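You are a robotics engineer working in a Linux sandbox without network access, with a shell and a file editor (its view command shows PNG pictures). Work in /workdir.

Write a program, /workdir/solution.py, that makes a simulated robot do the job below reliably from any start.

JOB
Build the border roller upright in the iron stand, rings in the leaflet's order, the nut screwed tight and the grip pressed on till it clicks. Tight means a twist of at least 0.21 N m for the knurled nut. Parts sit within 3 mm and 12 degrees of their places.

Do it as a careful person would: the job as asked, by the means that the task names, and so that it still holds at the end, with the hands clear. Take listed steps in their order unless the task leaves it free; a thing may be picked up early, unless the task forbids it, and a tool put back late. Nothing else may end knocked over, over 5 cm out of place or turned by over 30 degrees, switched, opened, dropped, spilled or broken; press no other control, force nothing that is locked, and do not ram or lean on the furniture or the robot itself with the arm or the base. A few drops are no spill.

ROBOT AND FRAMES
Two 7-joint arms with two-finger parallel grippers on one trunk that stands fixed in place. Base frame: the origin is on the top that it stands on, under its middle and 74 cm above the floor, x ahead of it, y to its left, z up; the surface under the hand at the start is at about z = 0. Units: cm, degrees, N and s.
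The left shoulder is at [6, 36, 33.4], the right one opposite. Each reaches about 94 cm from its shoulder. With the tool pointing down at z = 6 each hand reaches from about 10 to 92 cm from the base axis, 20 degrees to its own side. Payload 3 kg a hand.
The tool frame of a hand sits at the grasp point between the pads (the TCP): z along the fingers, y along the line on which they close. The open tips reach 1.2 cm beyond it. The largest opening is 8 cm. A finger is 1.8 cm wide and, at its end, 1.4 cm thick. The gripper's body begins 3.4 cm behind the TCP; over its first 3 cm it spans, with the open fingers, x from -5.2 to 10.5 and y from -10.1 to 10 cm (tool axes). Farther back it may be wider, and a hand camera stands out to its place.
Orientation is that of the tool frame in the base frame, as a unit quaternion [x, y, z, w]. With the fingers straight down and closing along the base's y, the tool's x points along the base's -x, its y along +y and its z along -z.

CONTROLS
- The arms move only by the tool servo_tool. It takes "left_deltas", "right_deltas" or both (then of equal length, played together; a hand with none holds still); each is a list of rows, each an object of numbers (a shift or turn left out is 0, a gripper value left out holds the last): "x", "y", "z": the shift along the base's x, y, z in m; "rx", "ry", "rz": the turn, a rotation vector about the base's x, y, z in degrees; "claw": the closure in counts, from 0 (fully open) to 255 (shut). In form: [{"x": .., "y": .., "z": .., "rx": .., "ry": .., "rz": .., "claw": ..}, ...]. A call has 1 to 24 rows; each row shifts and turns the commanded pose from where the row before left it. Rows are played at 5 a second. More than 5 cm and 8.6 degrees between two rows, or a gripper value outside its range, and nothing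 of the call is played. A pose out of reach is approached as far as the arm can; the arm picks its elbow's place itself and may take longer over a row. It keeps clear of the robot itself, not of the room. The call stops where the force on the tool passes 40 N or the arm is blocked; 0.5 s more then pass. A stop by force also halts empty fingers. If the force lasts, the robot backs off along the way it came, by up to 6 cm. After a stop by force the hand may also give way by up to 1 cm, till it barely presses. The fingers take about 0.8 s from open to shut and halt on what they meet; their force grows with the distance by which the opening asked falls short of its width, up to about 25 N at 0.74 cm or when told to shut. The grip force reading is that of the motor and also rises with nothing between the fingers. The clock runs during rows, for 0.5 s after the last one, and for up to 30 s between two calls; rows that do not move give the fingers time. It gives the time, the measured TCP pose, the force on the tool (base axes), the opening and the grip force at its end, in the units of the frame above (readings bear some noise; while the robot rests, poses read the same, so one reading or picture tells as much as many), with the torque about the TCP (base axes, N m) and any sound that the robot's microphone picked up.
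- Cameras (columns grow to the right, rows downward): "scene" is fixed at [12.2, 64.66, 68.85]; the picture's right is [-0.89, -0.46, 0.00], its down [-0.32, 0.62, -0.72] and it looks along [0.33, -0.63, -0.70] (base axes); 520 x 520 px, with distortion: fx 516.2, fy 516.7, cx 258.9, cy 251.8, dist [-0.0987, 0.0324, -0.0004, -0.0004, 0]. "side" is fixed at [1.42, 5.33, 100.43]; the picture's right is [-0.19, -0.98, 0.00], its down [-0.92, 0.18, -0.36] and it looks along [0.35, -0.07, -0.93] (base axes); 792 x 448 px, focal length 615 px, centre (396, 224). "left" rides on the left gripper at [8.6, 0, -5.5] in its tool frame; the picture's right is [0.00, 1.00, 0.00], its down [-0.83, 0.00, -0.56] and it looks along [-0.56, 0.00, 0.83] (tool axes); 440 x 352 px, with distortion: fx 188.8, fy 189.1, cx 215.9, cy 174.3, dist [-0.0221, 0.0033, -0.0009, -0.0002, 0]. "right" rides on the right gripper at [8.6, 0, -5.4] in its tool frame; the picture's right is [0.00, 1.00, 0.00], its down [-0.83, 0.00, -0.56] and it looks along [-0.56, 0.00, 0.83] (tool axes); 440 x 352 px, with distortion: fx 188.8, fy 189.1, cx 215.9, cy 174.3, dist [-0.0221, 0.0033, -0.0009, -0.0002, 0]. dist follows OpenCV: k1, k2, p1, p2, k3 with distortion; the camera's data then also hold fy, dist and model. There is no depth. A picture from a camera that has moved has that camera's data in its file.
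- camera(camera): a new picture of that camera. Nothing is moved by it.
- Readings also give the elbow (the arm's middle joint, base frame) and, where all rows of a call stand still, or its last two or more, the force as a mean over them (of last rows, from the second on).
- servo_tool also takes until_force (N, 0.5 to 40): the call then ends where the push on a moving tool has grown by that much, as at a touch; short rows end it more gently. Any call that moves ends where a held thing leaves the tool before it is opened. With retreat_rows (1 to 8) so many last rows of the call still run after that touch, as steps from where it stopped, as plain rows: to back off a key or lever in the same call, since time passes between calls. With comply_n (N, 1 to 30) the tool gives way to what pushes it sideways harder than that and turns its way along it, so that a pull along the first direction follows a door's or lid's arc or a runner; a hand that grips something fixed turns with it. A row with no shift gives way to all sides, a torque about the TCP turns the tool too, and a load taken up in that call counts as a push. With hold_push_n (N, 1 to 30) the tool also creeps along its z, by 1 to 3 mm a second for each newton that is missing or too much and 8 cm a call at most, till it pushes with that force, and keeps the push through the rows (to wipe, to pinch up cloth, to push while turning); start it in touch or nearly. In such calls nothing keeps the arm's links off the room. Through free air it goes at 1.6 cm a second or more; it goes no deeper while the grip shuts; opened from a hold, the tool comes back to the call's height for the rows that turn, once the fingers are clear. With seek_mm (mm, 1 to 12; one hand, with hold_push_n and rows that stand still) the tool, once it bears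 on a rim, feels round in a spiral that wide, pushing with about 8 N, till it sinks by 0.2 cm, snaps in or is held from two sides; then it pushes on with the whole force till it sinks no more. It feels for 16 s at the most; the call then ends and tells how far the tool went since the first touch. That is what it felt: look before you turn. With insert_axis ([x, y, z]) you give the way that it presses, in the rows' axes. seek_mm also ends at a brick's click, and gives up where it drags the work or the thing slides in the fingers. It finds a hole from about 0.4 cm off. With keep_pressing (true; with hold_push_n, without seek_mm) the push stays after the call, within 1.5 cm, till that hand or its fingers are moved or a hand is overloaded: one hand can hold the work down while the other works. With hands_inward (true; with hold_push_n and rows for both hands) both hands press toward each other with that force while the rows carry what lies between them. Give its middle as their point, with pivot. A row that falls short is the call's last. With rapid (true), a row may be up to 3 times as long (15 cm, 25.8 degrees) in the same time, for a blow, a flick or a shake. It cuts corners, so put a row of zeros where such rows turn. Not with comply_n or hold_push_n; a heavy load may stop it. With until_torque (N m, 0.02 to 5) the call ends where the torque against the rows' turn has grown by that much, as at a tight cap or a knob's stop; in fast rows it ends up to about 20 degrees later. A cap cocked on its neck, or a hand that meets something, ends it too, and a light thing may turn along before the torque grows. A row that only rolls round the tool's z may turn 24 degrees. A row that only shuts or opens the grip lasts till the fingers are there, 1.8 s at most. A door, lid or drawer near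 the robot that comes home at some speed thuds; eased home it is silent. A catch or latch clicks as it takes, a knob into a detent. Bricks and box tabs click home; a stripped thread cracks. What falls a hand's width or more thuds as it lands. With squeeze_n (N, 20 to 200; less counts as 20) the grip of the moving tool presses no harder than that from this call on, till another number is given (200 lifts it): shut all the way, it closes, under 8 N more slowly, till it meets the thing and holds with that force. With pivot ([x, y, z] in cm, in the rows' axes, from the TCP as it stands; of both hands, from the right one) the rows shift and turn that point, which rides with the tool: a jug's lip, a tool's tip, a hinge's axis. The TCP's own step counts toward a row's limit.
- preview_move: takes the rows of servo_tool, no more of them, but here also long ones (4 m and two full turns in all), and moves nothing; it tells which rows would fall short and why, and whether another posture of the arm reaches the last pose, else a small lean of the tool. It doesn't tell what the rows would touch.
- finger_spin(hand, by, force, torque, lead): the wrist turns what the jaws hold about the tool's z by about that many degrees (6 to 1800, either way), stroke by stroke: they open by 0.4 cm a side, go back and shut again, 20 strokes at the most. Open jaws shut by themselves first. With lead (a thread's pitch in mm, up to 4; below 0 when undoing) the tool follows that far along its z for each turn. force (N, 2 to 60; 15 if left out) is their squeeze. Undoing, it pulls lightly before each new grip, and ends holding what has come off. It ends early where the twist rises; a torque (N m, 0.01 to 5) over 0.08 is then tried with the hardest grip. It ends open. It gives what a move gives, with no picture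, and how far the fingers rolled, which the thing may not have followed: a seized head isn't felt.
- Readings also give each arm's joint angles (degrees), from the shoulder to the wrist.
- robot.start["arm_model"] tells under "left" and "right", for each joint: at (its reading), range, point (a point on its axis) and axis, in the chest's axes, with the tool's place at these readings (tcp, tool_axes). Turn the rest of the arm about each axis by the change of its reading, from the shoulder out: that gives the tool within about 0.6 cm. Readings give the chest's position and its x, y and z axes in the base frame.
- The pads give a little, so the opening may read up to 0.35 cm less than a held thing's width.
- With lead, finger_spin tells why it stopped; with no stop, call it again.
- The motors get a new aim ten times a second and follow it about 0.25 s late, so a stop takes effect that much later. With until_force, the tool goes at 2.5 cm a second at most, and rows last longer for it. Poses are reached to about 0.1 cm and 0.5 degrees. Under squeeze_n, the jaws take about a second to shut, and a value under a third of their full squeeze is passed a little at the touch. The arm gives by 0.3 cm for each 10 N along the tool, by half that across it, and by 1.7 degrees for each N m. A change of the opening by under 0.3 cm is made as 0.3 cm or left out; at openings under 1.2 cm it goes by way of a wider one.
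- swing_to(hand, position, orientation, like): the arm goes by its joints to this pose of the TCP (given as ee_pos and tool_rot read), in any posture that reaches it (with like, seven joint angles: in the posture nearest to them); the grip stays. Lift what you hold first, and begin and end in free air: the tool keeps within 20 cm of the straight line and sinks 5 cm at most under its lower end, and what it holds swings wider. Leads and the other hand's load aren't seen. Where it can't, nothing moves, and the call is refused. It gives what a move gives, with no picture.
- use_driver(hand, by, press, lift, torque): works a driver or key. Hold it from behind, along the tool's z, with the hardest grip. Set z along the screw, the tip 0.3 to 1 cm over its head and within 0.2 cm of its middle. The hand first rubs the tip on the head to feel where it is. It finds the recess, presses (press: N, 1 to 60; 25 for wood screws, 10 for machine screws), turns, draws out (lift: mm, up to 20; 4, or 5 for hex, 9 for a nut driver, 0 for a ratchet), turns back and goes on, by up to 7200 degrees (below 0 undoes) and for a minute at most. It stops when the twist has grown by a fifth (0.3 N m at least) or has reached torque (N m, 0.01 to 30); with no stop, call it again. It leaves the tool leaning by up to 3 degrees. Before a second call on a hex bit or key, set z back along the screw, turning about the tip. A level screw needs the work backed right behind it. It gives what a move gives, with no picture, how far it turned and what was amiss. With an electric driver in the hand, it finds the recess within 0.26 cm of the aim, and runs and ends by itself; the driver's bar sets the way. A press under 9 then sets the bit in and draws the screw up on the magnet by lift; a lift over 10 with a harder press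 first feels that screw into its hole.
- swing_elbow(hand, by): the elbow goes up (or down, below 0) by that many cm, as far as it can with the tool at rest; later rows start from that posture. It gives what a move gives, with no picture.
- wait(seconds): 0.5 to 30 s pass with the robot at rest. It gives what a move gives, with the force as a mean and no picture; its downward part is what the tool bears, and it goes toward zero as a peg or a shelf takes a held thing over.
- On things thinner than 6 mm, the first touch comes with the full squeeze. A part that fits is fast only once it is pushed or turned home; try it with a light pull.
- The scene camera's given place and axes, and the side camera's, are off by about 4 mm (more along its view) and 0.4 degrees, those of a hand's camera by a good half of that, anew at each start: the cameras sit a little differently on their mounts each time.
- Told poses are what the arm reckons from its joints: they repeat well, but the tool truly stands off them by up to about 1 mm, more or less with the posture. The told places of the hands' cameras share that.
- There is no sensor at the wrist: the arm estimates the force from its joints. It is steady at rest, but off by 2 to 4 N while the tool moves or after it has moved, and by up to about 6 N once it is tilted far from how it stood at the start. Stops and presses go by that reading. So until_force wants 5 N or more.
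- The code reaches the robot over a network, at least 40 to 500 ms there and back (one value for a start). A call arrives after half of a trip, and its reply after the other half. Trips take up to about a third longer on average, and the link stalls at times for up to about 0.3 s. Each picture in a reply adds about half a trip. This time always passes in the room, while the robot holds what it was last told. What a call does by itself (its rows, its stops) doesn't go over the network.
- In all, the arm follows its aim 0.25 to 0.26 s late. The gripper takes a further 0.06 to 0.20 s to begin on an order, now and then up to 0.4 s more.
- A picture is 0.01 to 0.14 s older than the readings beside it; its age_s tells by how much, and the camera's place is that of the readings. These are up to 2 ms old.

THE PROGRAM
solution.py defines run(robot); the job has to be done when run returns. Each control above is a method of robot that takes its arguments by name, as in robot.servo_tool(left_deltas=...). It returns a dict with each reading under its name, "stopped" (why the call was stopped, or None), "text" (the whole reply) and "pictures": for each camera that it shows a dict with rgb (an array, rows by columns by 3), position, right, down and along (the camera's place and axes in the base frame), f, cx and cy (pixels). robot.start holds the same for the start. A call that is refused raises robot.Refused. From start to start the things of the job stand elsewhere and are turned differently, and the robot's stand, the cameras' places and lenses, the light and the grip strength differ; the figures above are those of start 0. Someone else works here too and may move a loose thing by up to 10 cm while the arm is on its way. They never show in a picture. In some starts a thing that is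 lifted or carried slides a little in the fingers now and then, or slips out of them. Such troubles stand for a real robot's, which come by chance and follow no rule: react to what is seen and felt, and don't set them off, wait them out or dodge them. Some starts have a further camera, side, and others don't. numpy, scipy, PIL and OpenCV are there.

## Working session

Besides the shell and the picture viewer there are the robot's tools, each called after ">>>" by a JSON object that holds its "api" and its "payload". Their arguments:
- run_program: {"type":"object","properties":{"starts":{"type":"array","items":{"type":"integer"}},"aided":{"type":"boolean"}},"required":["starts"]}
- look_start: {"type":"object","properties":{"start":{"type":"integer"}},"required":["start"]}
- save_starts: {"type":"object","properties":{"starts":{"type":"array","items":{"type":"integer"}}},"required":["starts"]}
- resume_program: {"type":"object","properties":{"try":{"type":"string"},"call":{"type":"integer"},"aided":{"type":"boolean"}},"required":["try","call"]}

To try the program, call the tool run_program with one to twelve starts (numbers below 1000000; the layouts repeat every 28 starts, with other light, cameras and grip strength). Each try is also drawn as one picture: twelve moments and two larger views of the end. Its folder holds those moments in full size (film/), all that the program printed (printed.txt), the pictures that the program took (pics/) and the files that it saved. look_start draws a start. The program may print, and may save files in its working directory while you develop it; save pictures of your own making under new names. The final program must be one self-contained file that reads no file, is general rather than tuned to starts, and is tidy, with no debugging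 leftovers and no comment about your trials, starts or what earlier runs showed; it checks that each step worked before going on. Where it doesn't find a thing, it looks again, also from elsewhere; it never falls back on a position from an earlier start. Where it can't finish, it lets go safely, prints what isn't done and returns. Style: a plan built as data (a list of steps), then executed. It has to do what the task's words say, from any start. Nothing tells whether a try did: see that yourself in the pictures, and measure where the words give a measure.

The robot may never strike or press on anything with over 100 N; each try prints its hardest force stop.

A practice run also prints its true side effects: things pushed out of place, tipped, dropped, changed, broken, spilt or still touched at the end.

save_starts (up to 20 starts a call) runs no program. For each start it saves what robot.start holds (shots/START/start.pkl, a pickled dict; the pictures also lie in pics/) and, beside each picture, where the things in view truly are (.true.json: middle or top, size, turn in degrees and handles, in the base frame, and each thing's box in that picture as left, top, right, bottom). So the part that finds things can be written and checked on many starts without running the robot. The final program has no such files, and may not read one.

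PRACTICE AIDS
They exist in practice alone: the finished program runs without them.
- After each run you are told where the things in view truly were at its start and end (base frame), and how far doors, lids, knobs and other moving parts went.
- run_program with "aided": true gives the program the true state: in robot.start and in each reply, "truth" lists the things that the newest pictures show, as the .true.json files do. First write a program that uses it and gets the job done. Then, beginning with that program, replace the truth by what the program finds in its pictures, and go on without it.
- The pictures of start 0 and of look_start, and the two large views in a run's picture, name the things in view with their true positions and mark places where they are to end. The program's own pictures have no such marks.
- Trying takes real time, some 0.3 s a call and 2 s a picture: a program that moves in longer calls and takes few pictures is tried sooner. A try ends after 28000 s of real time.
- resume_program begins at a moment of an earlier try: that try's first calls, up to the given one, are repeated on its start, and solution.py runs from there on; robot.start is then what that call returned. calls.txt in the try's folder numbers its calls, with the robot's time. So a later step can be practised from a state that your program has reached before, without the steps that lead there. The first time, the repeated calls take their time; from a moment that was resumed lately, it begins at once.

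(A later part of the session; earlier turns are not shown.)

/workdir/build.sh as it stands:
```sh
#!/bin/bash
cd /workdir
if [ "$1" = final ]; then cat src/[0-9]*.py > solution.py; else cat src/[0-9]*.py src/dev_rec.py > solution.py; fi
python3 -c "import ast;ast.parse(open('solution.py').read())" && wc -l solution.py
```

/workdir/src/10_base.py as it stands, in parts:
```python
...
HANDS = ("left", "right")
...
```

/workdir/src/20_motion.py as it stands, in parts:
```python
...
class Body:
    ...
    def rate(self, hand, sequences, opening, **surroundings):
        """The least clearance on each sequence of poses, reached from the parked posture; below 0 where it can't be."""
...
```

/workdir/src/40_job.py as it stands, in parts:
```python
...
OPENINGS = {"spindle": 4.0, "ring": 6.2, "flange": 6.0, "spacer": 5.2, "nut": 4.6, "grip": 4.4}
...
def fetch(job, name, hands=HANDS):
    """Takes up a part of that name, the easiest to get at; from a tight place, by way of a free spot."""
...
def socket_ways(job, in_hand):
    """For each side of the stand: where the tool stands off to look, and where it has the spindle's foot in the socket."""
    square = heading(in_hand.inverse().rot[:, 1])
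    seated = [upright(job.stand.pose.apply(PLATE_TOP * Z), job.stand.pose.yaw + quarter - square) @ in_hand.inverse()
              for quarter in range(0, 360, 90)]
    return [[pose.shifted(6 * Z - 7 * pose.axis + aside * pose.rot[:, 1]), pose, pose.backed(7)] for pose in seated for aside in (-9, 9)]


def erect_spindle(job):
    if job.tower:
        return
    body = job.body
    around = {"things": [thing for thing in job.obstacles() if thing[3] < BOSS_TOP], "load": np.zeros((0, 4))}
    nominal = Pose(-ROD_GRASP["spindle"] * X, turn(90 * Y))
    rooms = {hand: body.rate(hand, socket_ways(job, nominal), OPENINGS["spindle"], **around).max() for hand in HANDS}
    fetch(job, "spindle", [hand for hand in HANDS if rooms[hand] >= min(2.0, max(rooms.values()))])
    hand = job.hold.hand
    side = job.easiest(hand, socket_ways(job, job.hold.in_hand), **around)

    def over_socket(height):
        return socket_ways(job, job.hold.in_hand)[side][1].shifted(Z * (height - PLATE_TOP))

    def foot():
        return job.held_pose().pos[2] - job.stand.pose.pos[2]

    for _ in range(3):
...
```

```bash
cd /workdir && python3 - <<'E'
s=open('src/40_job.py').read()
old=s[s.index("    rooms = {hand: body.rate(hand, socket_ways"):s.index("    hand = job.hold.hand\n    side =")]
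new='''    able = [hand for hand in HANDS if body.rate(hand, socket_ways(job, nominal), OPENINGS["spindle"], **around).max() > 0.3]
    fetch(job, "spindle", able or HANDS)
'''
s=s.replace(old,new); open('src/40_job.py','w').write(s)
E
./build.sh
```

```text
1777 solution.py
```

>>> {"api": "run_program", "payload": {"starts": [86,111,108,87,89,96,69,73,109,106,90,98], "aided": true}}

```text
start 86: the program crashed; ended at 419 s after 196 calls; force stops 0; side effects: none; picture: runs/025_start86/film.png
truly, at the start (base frame, cm): iron stand middle [31.6, -10.0, 2.5], turned -115.0 degrees; roller spindle middle [42.5, 18.0, 2.2], turned -100.0 degrees; metal flange middle [36.6, 13.3, 1.0], turned -172.0 degrees; bar ring middle [39.9, -28.4, 1.2], turned -60.0 degrees; wooden spacer middle [8.1, 24.2, 0.4], turned -117.0 degrees; dot ring middle [30.9, 26.1, 1.2], turned -122.0 degrees; wooden spacer middle [43.2, -1.4, 1.0], turned -73.0 degrees; leaf ring middle [12.7, -7.6, 0.6], turned 167.0 degrees; wooden spacer middle [17.2, -28.9, 1.0], turned 104.0 degrees; diamond ring middle [9.7, 10.9, 0.6], turned -32.0 degrees; wooden spacer middle [36.8, -21.3, 1.0], turned 21.0 degrees; cross ring middle [20.1, -44.4, 1.2], turned -19.0 degrees; metal flange middle [31.8, -46.3, 1.0], turned 44.0 degrees; knurled nut middle [44.6, -8.2, 1.1], turned 78.0 degrees; wooden grip middle [38.0, -43.2, 1.9], turned -155.0 degrees; border roller leaflet middle [59.2, -7.0, 13.3], turned -90.0 degrees
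truly, at the end (base frame, cm): iron stand middle [31.6, -10.0, 2.5], turned -115.0 degrees; roller spindle middle [20.2, 8.1, 2.1], turned 134.0 degrees; metal flange middle [36.6, 13.3, 1.0], turned -172.0 degrees; bar ring middle [39.9, -28.4, 1.2], turned -60.0 degrees; wooden spacer middle [8.1, 24.2, 0.4], turned -117.0 degrees; dot ring middle [30.9, 26.1, 1.2], turned -122.0 degrees; wooden spacer middle [43.2, -1.4, 1.0], turned -73.0 degrees; leaf ring middle [12.7, -7.6, 0.6], turned 167.0 degrees; wooden spacer middle [17.2, -28.9, 1.0], turned 104.0 degrees; diamond ring middle [9.7, 10.9, 0.6], turned -32.0 degrees; wooden spacer middle [36.8, -21.3, 1.0], turned 21.0 degrees; cross ring middle [20.1, -44.4, 1.2], turned -19.0 degrees; metal flange middle [31.8, -46.3, 1.0], turned 44.0 degrees; knurled nut middle [44.6, -8.2, 1.1], turned 78.0 degrees; wooden grip middle [37.9, -42.9, 1.9], turned 115.0 degrees; address label middle [23.5, -66.5, 7.5], turned -90.0 degrees
[41] The leaflet's order of rings: blue, red, green, yellow, purple
[53] Trying to set the spindle in the stand: the stand is not where it was seen.
[87] Trying to set the spindle in the stand: the stand is not where it was seen.
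[122] Trying to set the spindle in the stand: the stand is not where it was seen.
[156] Trying to set the spindle in the stand: the stand is not where it was seen.
[189] Trying to set the spindle in the stand: the stand is not where it was seen.
[196] Not done: set the spindle in the stand; see that the spindle stands; thread the lower flange; thread ring 1; thread spacer 1; thread ring 2; thread spacer 2; thread ring 3; thread spacer 3; thread ring 4; thread spacer 4; thread ring 5; thread the upper flange; set the nut on the stud; screw the nut tight; set the grip on the stud; press the grip on till it clicks; take the hands clear
Traceback (most recent call last):
  File "solution.py", line 1775, in run
    _pickle.dump(rec.log,open('log.pkl','wb')); _pickle.dump(rec.calls,open('calls.pkl','wb')); _pickle.dump(robot.start,open('start.pkl','wb'))
    ~~~~~~~~~~~~^^^^^^^^^^^^^^^^^^^^^^^^^^^^^^
_pickle.PicklingError: Can't pickle <class '<run_path>.Pose'>: import of module '<run_path>' failed

start 111: the program crashed; ended at 427 s after 198 calls; force stops 0; side effects: none; picture: runs/025_start111/film.png
truly, at the start (base frame, cm): iron stand middle [45.3, 4.4, 2.5], turned 76.0 degrees; roller spindle middle [47.5, 28.0, 2.2], turned -133.0 degrees; metal flange middle [37.5, 25.5, 1.0], turned -90.0 degrees; bar ring middle [38.0, -18.5, 1.2], turned -82.0 degrees; wooden spacer middle [12.3, 26.0, 0.4], turned -100.0 degrees; dot ring middle [33.1, 35.2, 1.2], turned -5.0 degrees; wooden spacer middle [42.9, 21.8, 1.0], turned 86.0 degrees; leaf ring middle [23.7, -6.1, 1.2], turned -108.0 degrees; wooden spacer middle [39.9, -28.3, 1.0], turned 164.0 degrees; diamond ring middle [22.4, 17.3, 1.2], turned -60.0 degrees; wooden spacer middle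 [39.5, -11.2, 1.0], turned -39.0 degrees; cross ring middle [47.2, -29.8, 1.2], turned -97.0 degrees; metal flange middle [30.4, -32.9, 1.0], turned -115.0 degrees; knurled nut middle [45.6, -9.4, 1.1], turned 75.0 degrees; wooden grip middle [55.2, -21.0, 1.3], turned 17.0 degrees; border roller leaflet middle [64.2, 3.0, 13.3], turned -90.0 degrees
truly, at the end (base frame, cm): iron stand middle [45.3, 4.4, 2.5], turned 76.0 degrees; roller spindle middle [24.6, 7.8, 2.1], turned -44.0 degrees; metal flange middle [37.5, 25.5, 1.0], turned -90.0 degrees; bar ring middle [38.0, -18.5, 1.2], turned -82.0 degrees; wooden spacer middle [12.3, 26.0, 0.4], turned -100.0 degrees; dot ring middle [33.1, 35.2, 1.2], turned -5.0 degrees; wooden spacer middle [42.9, 21.8, 1.0], turned 86.0 degrees; leaf ring middle [23.7, -6.1, 1.2], turned -108.0 degrees; wooden spacer middle [39.9, -28.3, 1.0], turned 164.0 degrees; diamond ring middle [22.4, 17.3, 1.2], turned -60.0 degrees; wooden spacer middle [39.5, -11.2, 1.0], turned -39.0 degrees; cross ring middle [47.2, -29.8, 1.2], turned -97.0 degrees; metal flange middle [30.4, -32.9, 1.0], turned -115.0 degrees; knurled nut middle [45.6, -9.4, 1.1], turned 75.0 degrees; wooden grip middle [55.2, -21.0, 1.3], turned 17.0 degrees; address label middle [28.5, -56.5, 7.5], turned -90.0 degrees
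[42] The leaflet's order of rings: blue, red, green, yellow, purple
[56] Trying to set the spindle in the stand: the stand is not where it was seen.
[91] Trying to set the spindle in the stand: the stand is not where it was seen.
[124] Trying to set the spindle in the stand: the stand is not where it was seen.
[158] Trying to set the spindle in the stand: the stand is not where it was seen.
[191] Trying to set the spindle in the stand: the stand is not where it was seen.
[198] Not done: set the spindle in the stand; see that the spindle stands; thread the lower flange; thread ring 1; thread spacer 1; thread ring 2; thread spacer 2; thread ring 3; thread spacer 3; thread ring 4; thread spacer 4; thread ring 5; thread the upper flange; set the nut on the stud; screw the nut tight; set the grip on the stud; press the grip on till it clicks; take the hands clear
Traceback (most recent call last):
  File "solution.py", line 1775, in run
    _pickle.dump(rec.log,open('log.pkl','wb')); _pickle.dump(rec.calls,open('calls.pkl','wb')); _pickle.dump(robot.start,open('start.pkl','wb'))
    ~~~~~~~~~~~~^^^^^^^^^^^^^^^^^^^^^^^^^^^^^^
_pickle.PicklingError: Can't pickle <class '<run_path>.Pose'>: import of module '<run_path>' failed

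start 108: the program crashed; ended at 394 s after 171 calls; force stops 0; side effects: none; picture: runs/025_start108/film.png
truly, at the start (base frame, cm): iron stand middle [39.0, -6.2, 2.5], turned -165.0 degrees; roller spindle middle [42.5, 18.0, 2.2], turned -129.0 degrees; metal flange middle [32.5, 15.5, 1.0], turned -90.0 degrees; bar ring middle [33.0, -28.5, 1.2], turned -82.0 degrees; wooden spacer middle [16.9, 25.7, 1.0], turned -1.0 degrees; dot ring middle [8.9, 6.0, 0.6], turned 180.0 degrees; wooden spacer middle [34.3, 6.6, 1.0], turned -90.0 degrees; leaf ring middle [18.6, -15.7, 1.2], turned 162.0 degrees; wooden spacer middle [21.9, -24.5, 1.0], turned -64.0 degrees; diamond ring middle [25.4, 8.6, 1.2], turned -149.0 degrees; wooden spacer middle [34.5, -21.8, 1.0], turned 80.0 degrees; cross ring middle [20.6, -44.9, 1.2], turned -25.0 degrees; metal flange middle [22.4, -35.5, 1.0], turned 156.0 degrees; knurled nut middle [44.6, -18.5, 1.1], turned 16.0 degrees; wooden grip middle [31.3, -36.3, 1.9], turned 153.0 degrees; border roller leaflet middle [59.2, -5.5, 13.3], turned -90.0 degrees
truly, at the end (base frame, cm): iron stand middle [39.0, -6.2, 2.5], turned -165.0 degrees; roller spindle middle [31.5, 30.4, 2.1], turned -44.0 degrees; metal flange middle [32.5, 15.5, 1.0], turned -90.0 degrees; bar ring middle [33.0, -28.5, 1.2], turned -82.0 degrees; wooden spacer middle [16.9, 25.7, 1.0], turned -1.0 degrees; dot ring middle [8.9, 6.0, 0.6], turned 180.0 degrees; wooden spacer middle [34.3, 6.6, 1.0], turned -90.0 degrees; leaf ring middle [18.6, -15.7, 1.2], turned 162.0 degrees; wooden spacer middle [21.9, -24.5, 1.0], turned -64.0 degrees; diamond ring middle [25.4, 8.6, 1.2], turned -149.0 degrees; wooden spacer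 middle [34.5, -21.8, 1.0], turned 80.0 degrees; cross ring middle [20.6, -44.9, 1.2], turned -25.0 degrees; metal flange middle [22.4, -35.5, 1.0], turned 156.0 degrees; knurled nut middle [44.6, -18.5, 1.1], turned 16.0 degrees; wooden grip middle [31.3, -36.3, 1.9], turned 153.0 degrees; address label middle [23.5, -66.5, 7.5], turned -90.0 degrees
[41] The leaflet's order of rings: blue, red, green, yellow, purple
[53] Trying to set the spindle in the stand: the stand is not where it was seen.
[82] Trying to set the spindle in the stand: the stand is not where it was seen.
[109] Trying to set the spindle in the stand: the stand is not where it was seen.
[136] Trying to set the spindle in the stand: the stand is not where it was seen.
[163] Trying to set the spindle in the stand: the stand is not where it was seen.
[171] Not done: set the spindle in the stand; see that the spindle stands; thread the lower flange; thread ring 1; thread spacer 1; thread ring 2; thread spacer 2; thread ring 3; thread spacer 3; thread ring 4; thread spacer 4; thread ring 5; thread the upper flange; set the nut on the stud; screw the nut tight; set the grip on the stud; press the grip on till it clicks; take the hands clear
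Traceback (most recent call last):
  File "solution.py", line 1775, in run
    _pickle.dump(rec.log,open('log.pkl','wb')); _pickle.dump(rec.calls,open('calls.pkl','wb')); _pickle.dump(robot.start,open('start.pkl','wb'))
    ~~~~~~~~~~~~^^^^^^^^^^^^^^^^^^^^^^^^^^^^^^
_pickle.PicklingError: Can't pickle <class '<run_path>.Pose'>: import of module '<run_path>' failed

start 87: the program crashed; ended at 160 s after 81 calls; force stops 0; side effects: roller nut is still touched; picture: runs/025_start87/film.png
truly, at the start (base frame, cm): iron stand middle [37.4, -6.2, 2.5], turned -90.0 degrees; roller spindle middle [48.1, 18.7, 2.2], turned -101.0 degrees; metal flange middle [44.9, -15.5, 1.0], turned 1.0 degrees; bar ring middle [41.6, -27.8, 1.2], turned -86.0 degrees; wooden spacer middle [21.9, 8.1, 0.8], turned 110.0 degrees; dot ring middle [36.9, 19.9, 1.2], turned -178.0 degrees; wooden spacer middle [37.9, 11.0, 1.0], turned -173.0 degrees; leaf ring middle [27.4, -4.6, 1.2], turned 173.0 degrees; wooden spacer middle [42.9, -41.8, 1.0], turned 155.0 degrees; diamond ring middle [11.1, 15.2, 0.6], turned 78.0 degrees; wooden spacer middle [48.1, -24.2, 1.0], turned 84.0 degrees; cross ring middle [23.4, -43.1, 1.2], turned -100.0 degrees; metal flange middle [22.7, -28.4, 1.0], turned 168.0 degrees; knurled nut middle [50.6, -7.5, 1.1], turned 84.0 degrees; wooden grip middle [51.5, -34.4, 1.9], turned -25.0 degrees; border roller leaflet middle [64.6, -4.9, 13.3], turned -91.0 degrees
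truly, at the end (base frame, cm): iron stand middle [37.4, -6.2, 2.5], turned -90.0 degrees; roller spindle middle [48.1, 18.7, 2.2], turned -101.0 degrees; metal flange middle [44.9, -15.5, 1.0], turned 1.0 degrees; bar ring middle [41.6, -27.8, 1.2], turned -86.0 degrees; wooden spacer middle [21.9, 8.1, 0.8], turned 110.0 degrees; dot ring middle [36.9, 19.9, 1.2], turned -178.0 degrees; wooden spacer middle [37.9, 11.0, 1.0], turned -173.0 degrees; leaf ring middle [27.4, -4.6, 1.2], turned 173.0 degrees; wooden spacer middle [42.9, -41.8, 1.0], turned 155.0 degrees; diamond ring middle [11.1, 15.2, 0.6], turned 78.0 degrees; wooden spacer middle [48.1, -24.2, 1.0], turned 84.0 degrees; cross ring middle [23.4, -43.1, 1.2], turned -100.0 degrees; metal flange middle [22.7, -28.4, 1.0], turned 168.0 degrees; knurled nut middle [39.9, -46.0, 34.8], turned -89.0 degrees; wooden grip middle [51.5, -34.4, 1.9], turned -25.0 degrees; yellow t-shirt middle [25.3, 53.9, 3.2], its own corners (two of the hem, then the upper outer ends) [[17.4, 53.5, 0.1], [24.6, 54.4, 0.1], [30.2, 44.1, 0.1], [19.8, 61.6, 0.1]], the middle of its top edge [33.7, 51.7, 0.5], 20% lying open
[43] The leaflet's order of rings: blue, red, green, yellow, purple
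[54] Trying to make room round the stand: the right hand fell short on its way (stopped in row 8 (right hand): the held thing left the tool; the commanded pose is now the measured one).
[80] Trying to make room round the stand: the right hand finds no room to work.
[80] Trying to make room round the stand: the right hand finds no room to work.
[80] Trying to make room round the stand: the right hand finds no room to work.
[80] Trying to make room round the stand: the right hand finds no room to work.
[81] Not done: make room round the stand; set the spindle in the stand; see that the spindle stands; thread the lower flange; thread ring 1; thread spacer 1; thread ring 2; thread spacer 2; thread ring 3; thread spacer 3; thread ring 4; thread spacer 4; thread ring 5; thread the upper flange; set the nut on the stud; screw the nut tight; set the grip on the stud; press the grip on till it clicks; take the hands clear
Traceback (most recent call last):
  File "solution.py", line 1775, in run
    _pickle.dump(rec.log,open('log.pkl','wb')); _pickle.dump(rec.calls,open('calls.pkl','wb')); _pickle.dump(robot.start,open('start.pkl','wb'))
    ~~~~~~~~~~~~^^^^^^^^^^^^^^^^^^^^^^^^^^^^^^
_pickle.PicklingError: Can't pickle <class '<run_path>.Pose'>: import of module '<run_path>' failed

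start 89: the program crashed; ended at 332 s after 148 calls; force stops 0; side effects: none; picture: runs/025_start89/film.png
truly, at the start (base frame, cm): iron stand middle [37.0, -2.0, 2.5], turned -90.0 degrees; roller spindle middle [47.5, 23.0, 2.2], turned -96.0 degrees; metal flange middle [36.5, 18.4, 1.0], turned 38.0 degrees; bar ring middle [48.5, -6.0, 1.2], turned 52.0 degrees; wooden spacer middle [28.3, 27.0, 1.0], turned -33.0 degrees; dot ring middle [16.1, 21.0, 0.6], turned 18.0 degrees; wooden spacer middle [50.0, 5.0, 1.0], turned 75.0 degrees; leaf ring middle [20.3, -3.7, 1.0], turned 46.0 degrees; wooden spacer middle [26.2, -39.7, 1.0], turned -14.0 degrees; diamond ring middle [22.4, 13.2, 1.2], turned -13.0 degrees; wooden spacer middle [38.0, -15.0, 1.0], turned -90.0 degrees; cross ring middle [25.2, -17.2, 1.2], turned 98.0 degrees; metal flange middle [31.6, -25.1, 1.0], turned 139.0 degrees; knurled nut middle [43.4, -18.3, 1.1], turned 45.0 degrees; wooden grip middle [36.2, -41.9, 1.9], turned 154.0 degrees; border roller leaflet middle [64.4, 0.7, 13.3], turned -91.0 degrees
truly, at the end (base frame, cm): iron stand middle [37.0, -2.0, 2.5], turned -90.0 degrees; roller spindle middle [27.5, 34.9, 2.1], turned 134.0 degrees; metal flange middle [36.5, 18.4, 1.0], turned 38.0 degrees; bar ring middle [48.5, -6.0, 1.2], turned 52.0 degrees; wooden spacer middle [28.3, 27.0, 1.0], turned -33.0 degrees; dot ring middle [16.1, 21.0, 0.6], turned 18.0 degrees; wooden spacer middle [50.0, 5.0, 1.0], turned 75.0 degrees; leaf ring middle [20.3, -3.7, 1.0], turned 46.0 degrees; wooden spacer middle [26.2, -39.7, 1.0], turned -14.0 degrees; diamond ring middle [22.4, 13.2, 1.2], turned -13.0 degrees; wooden spacer middle [38.0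, -15.0, 1.0], turned -90.0 degrees; cross ring middle [25.2, -17.2, 1.2], turned 98.0 degrees; metal flange middle [31.6, -25.1, 1.0], turned 139.0 degrees; knurled nut middle [43.4, -18.3, 1.1], turned 45.0 degrees; wooden grip middle [36.2, -41.9, 1.9], turned 154.0 degrees; address label middle [28.5, -61.5, 7.5], turned -90.0 degrees
[44] The leaflet's order of rings: blue, red, green, yellow, purple
[58] Trying to set the spindle in the stand: the stand is not where it was seen.
[93] Trying to set the spindle in the stand: the stand is not where it was seen.
[116] Trying to set the spindle in the stand: there is no room to take the spindle.
[131] Trying to set the spindle in the stand: there is no room to take the spindle.
[146] Trying to set the spindle in the stand: there is no room to take the spindle.
[148] Not done: set the spindle in the stand; see that the spindle stands; thread the lower flange; thread ring 1; thread spacer 1; thread ring 2; thread spacer 2; thread ring 3; thread spacer 3; thread ring 4; thread spacer 4; thread ring 5; thread the upper flange; set the nut on the stud; screw the nut tight; set the grip on the stud; press the grip on till it clicks; take the hands clear
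Traceback (most recent call last):
  File "solution.py", line 1775, in run
    _pickle.dump(rec.log,open('log.pkl','wb')); _pickle.dump(rec.calls,open('calls.pkl','wb')); _pickle.dump(robot.start,open('start.pkl','wb'))
    ~~~~~~~~~~~~^^^^^^^^^^^^^^^^^^^^^^^^^^^^^^
_pickle.PicklingError: Can't pickle <class '<run_path>.Pose'>: import of module '<run_path>' failed

start 96: the program ran to its end; ended at 186 s after 82 calls; force stops 0; side effects: none; picture: runs/025_start96/film.png
truly, at the start (base frame, cm): iron stand middle [37.0, 3.0, 2.5], turned -90.0 degrees; roller spindle middle [47.5, 28.0, 2.2], turned -95.0 degrees; metal flange middle [38.2, 22.0, 1.0], turned -115.0 degrees; bar ring middle [49.4, 7.5, 1.2], turned -92.0 degrees; wooden spacer middle [13.6, 25.6, 0.4], turned -71.0 degrees; dot ring middle [25.2, 40.6, 1.2], turned 164.0 degrees; wooden spacer middle [44.8, 14.0, 1.0], turned 100.0 degrees; leaf ring middle [18.6, -4.7, 0.6], turned -146.0 degrees; wooden spacer middle [39.8, -23.0, 1.0], turned 100.0 degrees; diamond ring middle [26.7, 18.6, 1.2], turned 126.0 degrees; wooden spacer middle [46.9, -2.3, 1.0], turned -74.0 degrees; cross ring middle [29.6, -36.9, 1.2], turned 40.0 degrees; metal flange middle [38.0, -33.6, 1.0], turned -142.0 degrees; knurled nut middle [38.3, -13.5, 1.1], turned 36.0 degrees; wooden grip middle [29.2, -11.7, 1.9], turned -60.0 degrees; border roller leaflet middle [64.0, -2.6, 13.3], turned -89.0 degrees
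truly, at the end (base frame, cm): iron stand middle [37.0, 3.0, 2.5], turned -90.0 degrees; roller spindle middle [47.5, 28.0, 2.2], turned -95.0 degrees; metal flange middle [38.2, 22.0, 1.0], turned -115.0 degrees; bar ring middle [49.4, 7.5, 1.2], turned -92.0 degrees; wooden spacer middle [13.6, 25.6, 0.4], turned -71.0 degrees; dot ring middle [25.2, 40.6, 1.2], turned 164.0 degrees; wooden spacer middle [44.8, 14.0, 1.0], turned 100.0 degrees; leaf ring middle [18.6, -4.7, 0.6], turned -146.0 degrees; wooden spacer middle [39.8, -23.0, 1.0], turned 100.0 degrees; diamond ring middle [26.7, 18.6, 1.2], turned 126.0 degrees; wooden spacer middle [46.9, -2.3, 1.0], turned -74.0 degrees; cross ring middle [29.6, -36.9, 1.2], turned 40.0 degrees; metal flange middle [38.0, -33.6, 1.0], turned -142.0 degrees; knurled nut middle [38.3, -13.5, 1.1], turned 36.0 degrees; wooden grip middle [29.2, -11.7, 1.9], turned -60.0 degrees; address label middle [28.5, -56.5, 7.5], turned -90.0 degrees
[54] Trying to read the leaflet: the rings' order can't be read.
[81] Trying to read the leaflet: the rings' order can't be read.
[82] Not done: read the leaflet; find the parts; make room round the stand; set the spindle in the stand; see that the spindle stands; thread the lower flange; thread ring 1; thread spacer 1; thread ring 2; thread spacer 2; thread ring 3; thread spacer 3; thread ring 4; thread spacer 4; thread ring 5; thread the upper flange; set the nut on the stud; screw the nut tight; set the grip on the stud; press the grip on till it clicks; take the hands clear
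calls 82 pictures 30 clock 186 cpu 22 real 167

start 69: the program crashed; ended at 434 s after 207 calls; force stops 0; side effects: none; picture: runs/025_start69/film.png
truly, at the start (base frame, cm): iron stand middle [37.0, -2.0, 2.5], turned -90.0 degrees; roller spindle middle [47.5, 23.0, 2.2], turned -100.0 degrees; metal flange middle [38.9, 17.7, 1.0], turned 119.0 degrees; bar ring middle [41.6, -22.3, 1.2], turned -90.0 degrees; wooden spacer middle [36.7, 24.8, 1.0], turned -173.0 degrees; dot ring middle [14.9, 12.7, 0.6], turned 7.0 degrees; wooden spacer middle [49.9, -9.8, 1.0], turned -84.0 degrees; leaf ring middle [18.4, -9.9, 0.6], turned -115.0 degrees; wooden spacer middle [26.2, -24.2, 1.0], turned -150.0 degrees; diamond ring middle [15.6, 21.8, 0.6], turned -132.0 degrees; wooden spacer middle [44.1, -12.3, 1.0], turned -128.0 degrees; cross ring middle [29.2, -17.1, 1.2], turned 62.0 degrees; metal flange middle [25.2, -41.2, 1.0], turned 34.0 degrees; knurled nut middle [47.4, 3.0, 1.1], turned -112.0 degrees; wooden grip middle [53.4, -31.0, 1.5], turned -62.0 degrees; border roller leaflet middle [63.9, -1.7, 13.3], turned -89.0 degrees
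truly, at the end (base frame, cm): iron stand middle [37.0, -2.0, 2.5], turned -90.0 degrees; roller spindle middle [31.0, 32.7, 2.1], turned 134.0 degrees; metal flange middle [38.9, 17.7, 1.0], turned 119.0 degrees; bar ring middle [41.6, -22.3, 1.2], turned -90.0 degrees; wooden spacer middle [36.7, 24.8, 1.0], turned -173.0 degrees; dot ring middle [14.9, 12.7, 0.6], turned 7.0 degrees; wooden spacer middle [49.9, -9.8, 1.0], turned -84.0 degrees; leaf ring middle [18.4, -9.9, 0.6], turned -115.0 degrees; wooden spacer middle [26.2, -24.2, 1.0], turned -150.0 degrees; diamond ring middle [15.6, 21.8, 0.6], turned -132.0 degrees; wooden spacer middle [44.1, -12.3, 1.0], turned -128.0 degrees; cross ring middle [29.2, -17.1, 1.2], turned 62.0 degrees; metal flange middle [25.2, -41.2, 1.0], turned 34.0 degrees; knurled nut middle [47.4, 3.0, 1.1], turned -112.0 degrees; wooden grip middle [53.4, -31.0, 1.5], turned -62.0 degrees; address label middle [28.5, -61.5, 7.5], turned -90.0 degrees
[43] The leaflet's order of rings: blue, red, green, yellow, purple
[56] Trying to set the spindle in the stand: the stand is not where it was seen.
[91] Trying to set the spindle in the stand: the stand is not where it was seen.
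[126] Trying to set the spindle in the stand: the stand is not where it was seen.
[163] Trying to set the spindle in the stand: the stand is not where it was seen.
[198] Trying to set the spindle in the stand: the stand is not where it was seen.
[207] Not done: set the spindle in the stand; see that the spindle stands; thread the lower flange; thread ring 1; thread spacer 1; thread ring 2; thread spacer 2; thread ring 3; thread spacer 3; thread ring 4; thread spacer 4; thread ring 5; thread the upper flange; set the nut on the stud; screw the nut tight; set the grip on the stud; press the grip on till it clicks; take the hands clear
Traceback (most recent call last):
  File "solution.py", line 1775, in run
    _pickle.dump(rec.log,open('log.pkl','wb')); _pickle.dump(rec.calls,open('calls.pkl','wb')); _pickle.dump(robot.start,open('start.pkl','wb'))
    ~~~~~~~~~~~~^^^^^^^^^^^^^^^^^^^^^^^^^^^^^^
_pickle.PicklingError: Can't pickle <class '<run_path>.Pose'>: import of module '<run_path>' failed

start 73: the program crashed; ended at 430 s after 192 calls; force stops 0; side effects: none; picture: runs/025_start73/film.png
truly, at the start (base frame, cm): iron stand middle [31.7, -3.6, 2.5], turned -70.0 degrees; roller spindle middle [42.5, 23.0, 2.2], turned -100.0 degrees; metal flange middle [32.5, 18.7, 1.0], turned -22.0 degrees; bar ring middle [43.0, -16.5, 1.2], turned 164.0 degrees; wooden spacer middle [16.4, 23.1, 0.9], turned 145.0 degrees; dot ring middle [27.2, 30.2, 1.2], turned -4.0 degrees; wooden spacer middle [45.8, 5.0, 1.0], turned 23.0 degrees; leaf ring middle [17.4, -8.4, 1.2], turned 32.0 degrees; wooden spacer middle [45.4, -33.1, 1.0], turned -134.0 degrees; diamond ring middle [13.3, 13.3, 0.6], turned 161.0 degrees; wooden spacer middle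 [31.4, -17.7, 1.0], turned -87.0 degrees; cross ring middle [31.9, -28.6, 1.2], turned 138.0 degrees; metal flange middle [38.9, -33.1, 1.0], turned -88.0 degrees; knurled nut middle [44.3, -3.7, 1.1], turned -71.0 degrees; wooden grip middle [33.5, -38.7, 1.9], turned 26.0 degrees; border roller leaflet middle [59.8, -2.2, 13.3], turned -89.0 degrees
truly, at the end (base frame, cm): iron stand middle [31.7, -3.6, 2.5], turned -70.0 degrees; roller spindle middle [33.4, 11.3, 2.1], turned 91.0 degrees; metal flange middle [32.5, 18.7, 1.0], turned -22.0 degrees; bar ring middle [43.0, -16.5, 1.2], turned 164.0 degrees; wooden spacer middle [16.4, 23.1, 0.9], turned 145.0 degrees; dot ring middle [27.2, 30.2, 1.2], turned -4.0 degrees; wooden spacer middle [45.8, 5.0, 1.0], turned 23.0 degrees; leaf ring middle [17.4, -8.4, 1.2], turned 32.0 degrees; wooden spacer middle [45.4, -33.1, 1.0], turned -134.0 degrees; diamond ring middle [13.3, 13.3, 0.6], turned 161.0 degrees; wooden spacer middle [31.4, -17.7, 1.0], turned -87.0 degrees; cross ring middle [31.9, -28.6, 1.2], turned 138.0 degrees; metal flange middle [38.9, -33.1, 1.0], turned -88.0 degrees; knurled nut middle [44.3, -3.7, 1.1], turned -71.0 degrees; wooden grip middle [33.5, -38.7, 1.9], turned 26.0 degrees; address label middle [23.5, -61.5, 7.5], turned -90.0 degrees
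[43] The leaflet's order of rings: blue, red, green, yellow, purple
[57] Trying to set the spindle in the stand: the stand is not where it was seen.
[89] Trying to set the spindle in the stand: the stand is not where it was seen.
[119] Trying to set the spindle in the stand: the stand is not where it was seen.
[152] Trying to set the spindle in the stand: the stand is not where it was seen.
[184] Trying to set the spindle in the stand: the stand is not where it was seen.
[192] Not done: set the spindle in the stand; see that the spindle stands; thread the lower flange; thread ring 1; thread spacer 1; thread ring 2; thread spacer 2; thread ring 3; thread spacer 3; thread ring 4; thread spacer 4; thread ring 5; thread the upper flange; set the nut on the stud; screw the nut tight; set the grip on the stud; press the grip on till it clicks; take the hands clear
Traceback (most recent call last):
  File "solution.py", line 1775, in run
    _pickle.dump(rec.log,open('log.pkl','wb')); _pickle.dump(rec.calls,open('calls.pkl','wb')); _pickle.dump(robot.start,open('start.pkl','wb'))
    ~~~~~~~~~~~~^^^^^^^^^^^^^^^^^^^^^^^^^^^^^^
_pickle.PicklingError: Can't pickle <class '<run_path>.Pose'>: import of module '<run_path>' failed

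start 109: the program crashed; ended at 454 s after 197 calls; force stops 0; side effects: none; picture: runs/025_start109/film.png
truly, at the start (base frame, cm): iron stand middle [37.0, -12.0, 2.5], turned -90.0 degrees; roller spindle middle [47.5, 13.0, 2.2], turned -100.0 degrees; metal flange middle [38.5, 7.9, 1.0], turned -5.0 degrees; bar ring middle [43.4, -34.4, 1.2], turned -41.0 degrees; wooden spacer middle [25.4, 9.2, 1.0], turned 67.0 degrees; dot ring middle [30.5, 20.7, 1.2], turned -42.0 degrees; wooden spacer middle [38.1, -1.1, 1.0], turned -127.0 degrees; leaf ring middle [15.1, -13.6, 0.6], turned -22.0 degrees; wooden spacer middle [20.7, -32.5, 0.7], turned 61.0 degrees; diamond ring middle [31.0, 0.8, 1.2], turned 116.0 degrees; wooden spacer middle [50.7, -5.0, 1.0], turned -18.0 degrees; cross ring middle [22.9, -44.7, 1.2], turned 54.0 degrees; metal flange middle [52.1, -42.6, 1.0], turned -155.0 degrees; knurled nut middle [50.9, -19.4, 1.1], turned -173.0 degrees; wooden grip middle [35.2, -49.5, 1.9], turned -33.0 degrees; border roller leaflet middle [64.5, -11.1, 13.3], turned -90.0 degrees
truly, at the end (base frame, cm): iron stand middle [37.0, -12.0, 2.5], turned -90.0 degrees; roller spindle middle [25.3, 24.9, 2.1], turned 135.0 degrees; metal flange middle [38.5, 7.9, 1.0], turned -5.0 degrees; bar ring middle [43.4, -34.4, 1.2], turned -41.0 degrees; wooden spacer middle [25.4, 9.2, 1.0], turned 67.0 degrees; dot ring middle [30.5, 20.7, 1.2], turned -42.0 degrees; wooden spacer middle [38.1, -1.1, 1.0], turned -127.0 degrees; leaf ring middle [15.1, -13.6, 0.6], turned -22.0 degrees; wooden spacer middle [20.7, -32.5, 0.7], turned 61.0 degrees; diamond ring middle [31.0, 0.8, 1.2], turned 116.0 degrees; wooden spacer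 middle [50.7, -5.0, 1.0], turned -18.0 degrees; cross ring middle [22.9, -44.7, 1.2], turned 54.0 degrees; metal flange middle [52.1, -42.6, 1.0], turned -155.0 degrees; knurled nut middle [50.9, -19.4, 1.1], turned -173.0 degrees; wooden grip middle [35.2, -49.5, 1.9], turned -33.0 degrees; yellow t-shirt middle [25.3, 48.9, 3.2], its own corners (two of the hem, then the upper outer ends) [[17.4, 48.5, 0.1], [24.6, 49.4, 0.1], [30.2, 39.1, 0.1], [19.8, 56.6, 0.1]], the middle of its top edge [33.6, 46.7, 0.5], 20% lying open
[43] The leaflet's order of rings: blue, red, green, yellow, purple
[57] Trying to set the spindle in the stand: the stand is not where it was seen.
[91] Trying to set the spindle in the stand: the stand is not where it was seen.
[124] Trying to set the spindle in the stand: the stand is not where it was seen.
[157] Trying to set the spindle in the stand: the stand is not where it was seen.
[190] Trying to set the spindle in the stand: the stand is not where it was seen.
[197] Not done: set the spindle in the stand; see that the spindle stands; thread the lower flange; thread ring 1; thread spacer 1; thread ring 2; thread spacer 2; thread ring 3; thread spacer 3; thread ring 4; thread spacer 4; thread ring 5; thread the upper flange; set the nut on the stud; screw the nut tight; set the grip on the stud; press the grip on till it clicks; take the hands clear
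Traceback (most recent call last):
  File "solution.py", line 1775, in run
    _pickle.dump(rec.log,open('log.pkl','wb')); _pickle.dump(rec.calls,open('calls.pkl','wb')); _pickle.dump(robot.start,open('start.pkl','wb'))
    ~~~~~~~~~~~~^^^^^^^^^^^^^^^^^^^^^^^^^^^^^^
_pickle.PicklingError: Can't pickle <class '<run_path>.Pose'>: import of module '<run_path>' failed

start 106: the program crashed; ended at 458 s after 210 calls; force stops 0; side effects: none; picture: runs/025_start106/film.png
truly, at the start (base frame, cm): iron stand middle [36.9, -11.3, 2.5], turned -91.0 degrees; roller spindle middle [48.0, 13.4, 2.2], turned -96.0 degrees; metal flange middle [36.4, 6.5, 1.0], turned 177.0 degrees; bar ring middle [37.4, -32.8, 1.2], turned -83.0 degrees; wooden spacer middle [34.2, 19.0, 1.0], turned 20.0 degrees; dot ring middle [26.2, 24.7, 1.2], turned -8.0 degrees; wooden spacer middle [48.1, -12.7, 1.0], turned -110.0 degrees; leaf ring middle [27.1, -14.5, 1.2], turned -16.0 degrees; wooden spacer middle [23.6, -32.2, 1.0], turned -75.0 degrees; diamond ring middle [12.8, 12.6, 0.6], turned 158.0 degrees; wooden spacer middle [43.7, -25.8, 1.0], turned -79.0 degrees; cross ring middle [20.5, -46.6, 1.1], turned 26.0 degrees; metal flange middle [29.3, -39.3, 1.0], turned 10.0 degrees; knurled nut middle [47.4, -3.6, 1.1], turned -78.0 degrees; wooden grip middle [35.9, -49.0, 1.9], turned 42.0 degrees; border roller leaflet middle [64.5, -8.6, 13.3], turned -89.0 degrees
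truly, at the end (base frame, cm): iron stand middle [36.9, -11.3, 2.5], turned -91.0 degrees; roller spindle middle [33.2, 12.4, 2.1], turned 89.0 degrees; metal flange middle [36.4, 6.5, 1.0], turned 177.0 degrees; bar ring middle [37.4, -32.8, 1.2], turned -83.0 degrees; wooden spacer middle [34.2, 19.0, 1.0], turned 20.0 degrees; dot ring middle [26.2, 24.7, 1.2], turned -8.0 degrees; wooden spacer middle [26.5, 5.1, 1.0], turned -110.0 degrees; leaf ring middle [27.1, -14.5, 1.2], turned -16.0 degrees; wooden spacer middle [23.6, -32.2, 1.0], turned -75.0 degrees; diamond ring middle [12.8, 12.6, 0.6], turned 158.0 degrees; wooden spacer middle [43.7, -25.8, 1.0], turned -79.0 degrees; cross ring middle [20.5, -46.6, 1.1], turned 26.0 degrees; metal flange middle [29.3, -39.3, 1.0], turned 10.0 degrees; knurled nut middle [47.4, -3.6, 1.1], turned -78.0 degrees; wooden grip middle [35.9, -49.0, 1.9], turned 42.0 degrees; yellow t-shirt middle [25.3, 48.9, 3.2], its own corners (two of the hem, then the upper outer ends) [[17.4, 48.5, 0.1], [24.6, 49.4, 0.1], [30.2, 39.1, 0.1], [19.8, 56.6, 0.1]], the middle of its top edge [33.6, 46.7, 0.5], 20% lying open
[43] The leaflet's order of rings: blue, red, green, yellow, purple
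[69] Trying to set the spindle in the stand: the stand is not where it was seen.
[102] Trying to set the spindle in the stand: the stand is not where it was seen.
[135] Trying to set the spindle in the stand: the stand is not where it was seen.
[172] Trying to set the spindle in the stand: the stand is not where it was seen.
[204] Trying to set the spindle in the stand: the stand is not where it was seen.
[210] Not done: set the spindle in the stand; see that the spindle stands; thread the lower flange; thread ring 1; thread spacer 1; thread ring 2; thread spacer 2; thread ring 3; thread spacer 3; thread ring 4; thread spacer 4; thread ring 5; thread the upper flange; set the nut on the stud; screw the nut tight; set the grip on the stud; press the grip on till it clicks; take the hands clear
Traceback (most recent call last):
  File "solution.py", line 1775, in run
    _pickle.dump(rec.log,open('log.pkl','wb')); _pickle.dump(rec.calls,open('calls.pkl','wb')); _pickle.dump(robot.start,open('start.pkl','wb'))
    ~~~~~~~~~~~~^^^^^^^^^^^^^^^^^^^^^^^^^^^^^^
_pickle.PicklingError: Can't pickle <class '<run_path>.Pose'>: import of module '<run_path>' failed

start 90: the program ran to its end; ended at 165 s after 82 calls; force stops 0; side effects: none; picture: runs/025_start90/film.png
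truly, at the start (base frame, cm): iron stand middle [37.0, -2.0, 2.5], turned -90.0 degrees; roller spindle middle [47.5, 23.0, 2.2], turned -99.0 degrees; metal flange middle [48.1, 2.9, 1.0], turned -24.0 degrees; bar ring middle [39.1, -15.5, 1.2], turned 154.0 degrees; wooden spacer middle [20.6, 30.2, 0.7], turned -29.0 degrees; dot ring middle [32.1, 23.9, 1.2], turned 111.0 degrees; wooden spacer middle [40.7, 7.9, 1.0], turned -155.0 degrees; leaf ring middle [19.9, 8.4, 0.9], turned 144.0 degrees; wooden spacer middle [36.9, -34.4, 1.0], turned 114.0 degrees; diamond ring middle [29.0, 10.0, 1.2], turned -55.0 degrees; wooden spacer middle [46.8, -20.7, 1.0], turned -6.0 degrees; cross ring middle [26.2, -40.8, 1.2], turned 113.0 degrees; metal flange middle [43.8, -36.3, 1.0], turned -23.0 degrees; knurled nut middle [45.9, -10.4, 1.1], turned -113.0 degrees; wooden grip middle [38.4, -28.9, 1.9], turned -1.0 degrees; border roller leaflet middle [64.4, -8.6, 13.3], turned -90.0 degrees
truly, at the end (base frame, cm): iron stand middle [37.0, -2.0, 2.5], turned -90.0 degrees; roller spindle middle [47.5, 23.0, 2.2], turned -99.0 degrees; metal flange middle [48.1, 2.9, 1.0], turned -24.0 degrees; bar ring middle [39.1, -15.5, 1.2], turned 154.0 degrees; wooden spacer middle [20.6, 30.2, 0.7], turned -29.0 degrees; dot ring middle [32.1, 23.9, 1.2], turned 111.0 degrees; wooden spacer middle [40.7, 7.9, 1.0], turned -155.0 degrees; leaf ring middle [19.9, 8.4, 0.9], turned 144.0 degrees; wooden spacer middle [36.9, -34.4, 1.0], turned 114.0 degrees; diamond ring middle [29.0, 10.0, 1.2], turned -55.0 degrees; wooden spacer middle [46.8, -20.7, 1.0], turned -6.0 degrees; cross ring middle [26.2, -40.8, 1.2], turned 113.0 degrees; metal flange middle [43.8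, -36.3, 1.0], turned -23.0 degrees; knurled nut middle [45.9, -10.4, 1.1], turned -113.0 degrees; wooden grip middle [38.4, -28.9, 1.9], turned -1.0 degrees; address label middle [28.5, -61.5, 7.5], turned -90.0 degrees
[53] Trying to read the leaflet: the rings' order can't be read.
[81] Trying to read the leaflet: the rings' order can't be read.
[82] Not done: read the leaflet; find the parts; make room round the stand; set the spindle in the stand; see that the spindle stands; thread the lower flange; thread ring 1; thread spacer 1; thread ring 2; thread spacer 2; thread ring 3; thread spacer 3; thread ring 4; thread spacer 4; thread ring 5; thread the upper flange; set the nut on the stud; screw the nut tight; set the grip on the stud; press the grip on till it clicks; take the hands clear
calls 82 pictures 30 clock 165 cpu 23 real 169

start 98: the program crashed; ended at 445 s after 191 calls; force stops 0; side effects: none; picture: runs/025_start98/film.png
truly, at the start (base frame, cm): iron stand middle [32.0, 3.0, 2.5], turned -90.0 degrees; roller spindle middle [42.5, 28.0, 2.2], turned -95.0 degrees; metal flange middle [32.5, 25.5, 1.0], turned -90.0 degrees; bar ring middle [41.7, -9.5, 1.2], turned 64.0 degrees; wooden spacer middle [25.2, 15.1, 1.0], turned 72.0 degrees; dot ring middle [22.4, 34.0, 1.2], turned -175.0 degrees; wooden spacer middle [35.8, 15.1, 1.0], turned -92.0 degrees; leaf ring middle [21.6, -5.4, 1.2], turned 87.0 degrees; wooden spacer middle [39.8, -31.6, 1.0], turned -136.0 degrees; diamond ring middle [16.8, 17.9, 1.2], turned -114.0 degrees; wooden spacer middle [45.0, -1.7, 1.0], turned -125.0 degrees; cross ring middle [24.1, -13.2, 1.2], turned 78.0 degrees; metal flange middle [29.6, -35.7, 1.0], turned 127.0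 degrees; knurled nut middle [45.0, 11.8, 1.1], turned -162.0 degrees; wooden grip middle [22.1, -35.5, 1.9], turned 44.0 degrees; border roller leaflet middle [59.3, 5.3, 13.3], turned -89.0 degrees
truly, at the end (base frame, cm): iron stand middle [32.0, 3.0, 2.5], turned -90.0 degrees; roller spindle middle [38.4, -19.6, 2.1], turned 43.0 degrees; metal flange middle [32.5, 25.5, 1.0], turned -90.0 degrees; bar ring middle [41.7, -9.5, 1.2], turned 64.0 degrees; wooden spacer middle [25.2, 15.1, 1.0], turned 72.0 degrees; dot ring middle [22.4, 34.0, 1.2], turned -175.0 degrees; wooden spacer middle [35.8, 15.1, 1.0], turned -92.0 degrees; leaf ring middle [21.6, -5.4, 1.2], turned 87.0 degrees; wooden spacer middle [39.8, -31.6, 1.0], turned -136.0 degrees; diamond ring middle [16.8, 17.9, 1.2], turned -114.0 degrees; wooden spacer middle [45.0, -1.7, 1.0], turned -125.0 degrees; cross ring middle [24.1, -13.2, 1.2], turned 78.0 degrees; metal flange middle [29.6, -35.7, 1.0], turned 127.0 degrees; knurled nut middle [45.0, 11.8, 1.1], turned -162.0 degrees; wooden grip middle [22.1, -35.5, 1.9], turned 44.0 degrees; address label middle [23.5, -56.5, 7.5], turned -90.0 degrees
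[44] The leaflet's order of rings: blue, red, green, yellow, purple
[58] Trying to set the spindle in the stand: the stand is not where it was seen.
[88] Trying to set the spindle in the stand: the stand is not where it was seen.
[121] Trying to set the spindle in the stand: the stand is not where it was seen.
[153] Trying to set the spindle in the stand: the stand is not where it was seen.
[183] Trying to set the spindle in the stand: the stand is not where it was seen.
[191] Not done: set the spindle in the stand; see that the spindle stands; thread the lower flange; thread ring 1; thread spacer 1; thread ring 2; thread spacer 2; thread ring 3; thread spacer 3; thread ring 4; thread spacer 4; thread ring 5; thread the upper flange; set the nut on the stud; screw the nut tight; set the grip on the stud; press the grip on till it clicks; take the hands clear
Traceback (most recent call last):
  File "solution.py", line 1775, in run
    _pickle.dump(rec.log,open('log.pkl','wb')); _pickle.dump(rec.calls,open('calls.pkl','wb')); _pickle.dump(robot.start,open('start.pkl','wb'))
    ~~~~~~~~~~~~^^^^^^^^^^^^^^^^^^^^^^^^^^^^^^
_pickle.PicklingError: Can't pickle <class '<run_path>.Pose'>: import of module '<run_path>' failed
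```

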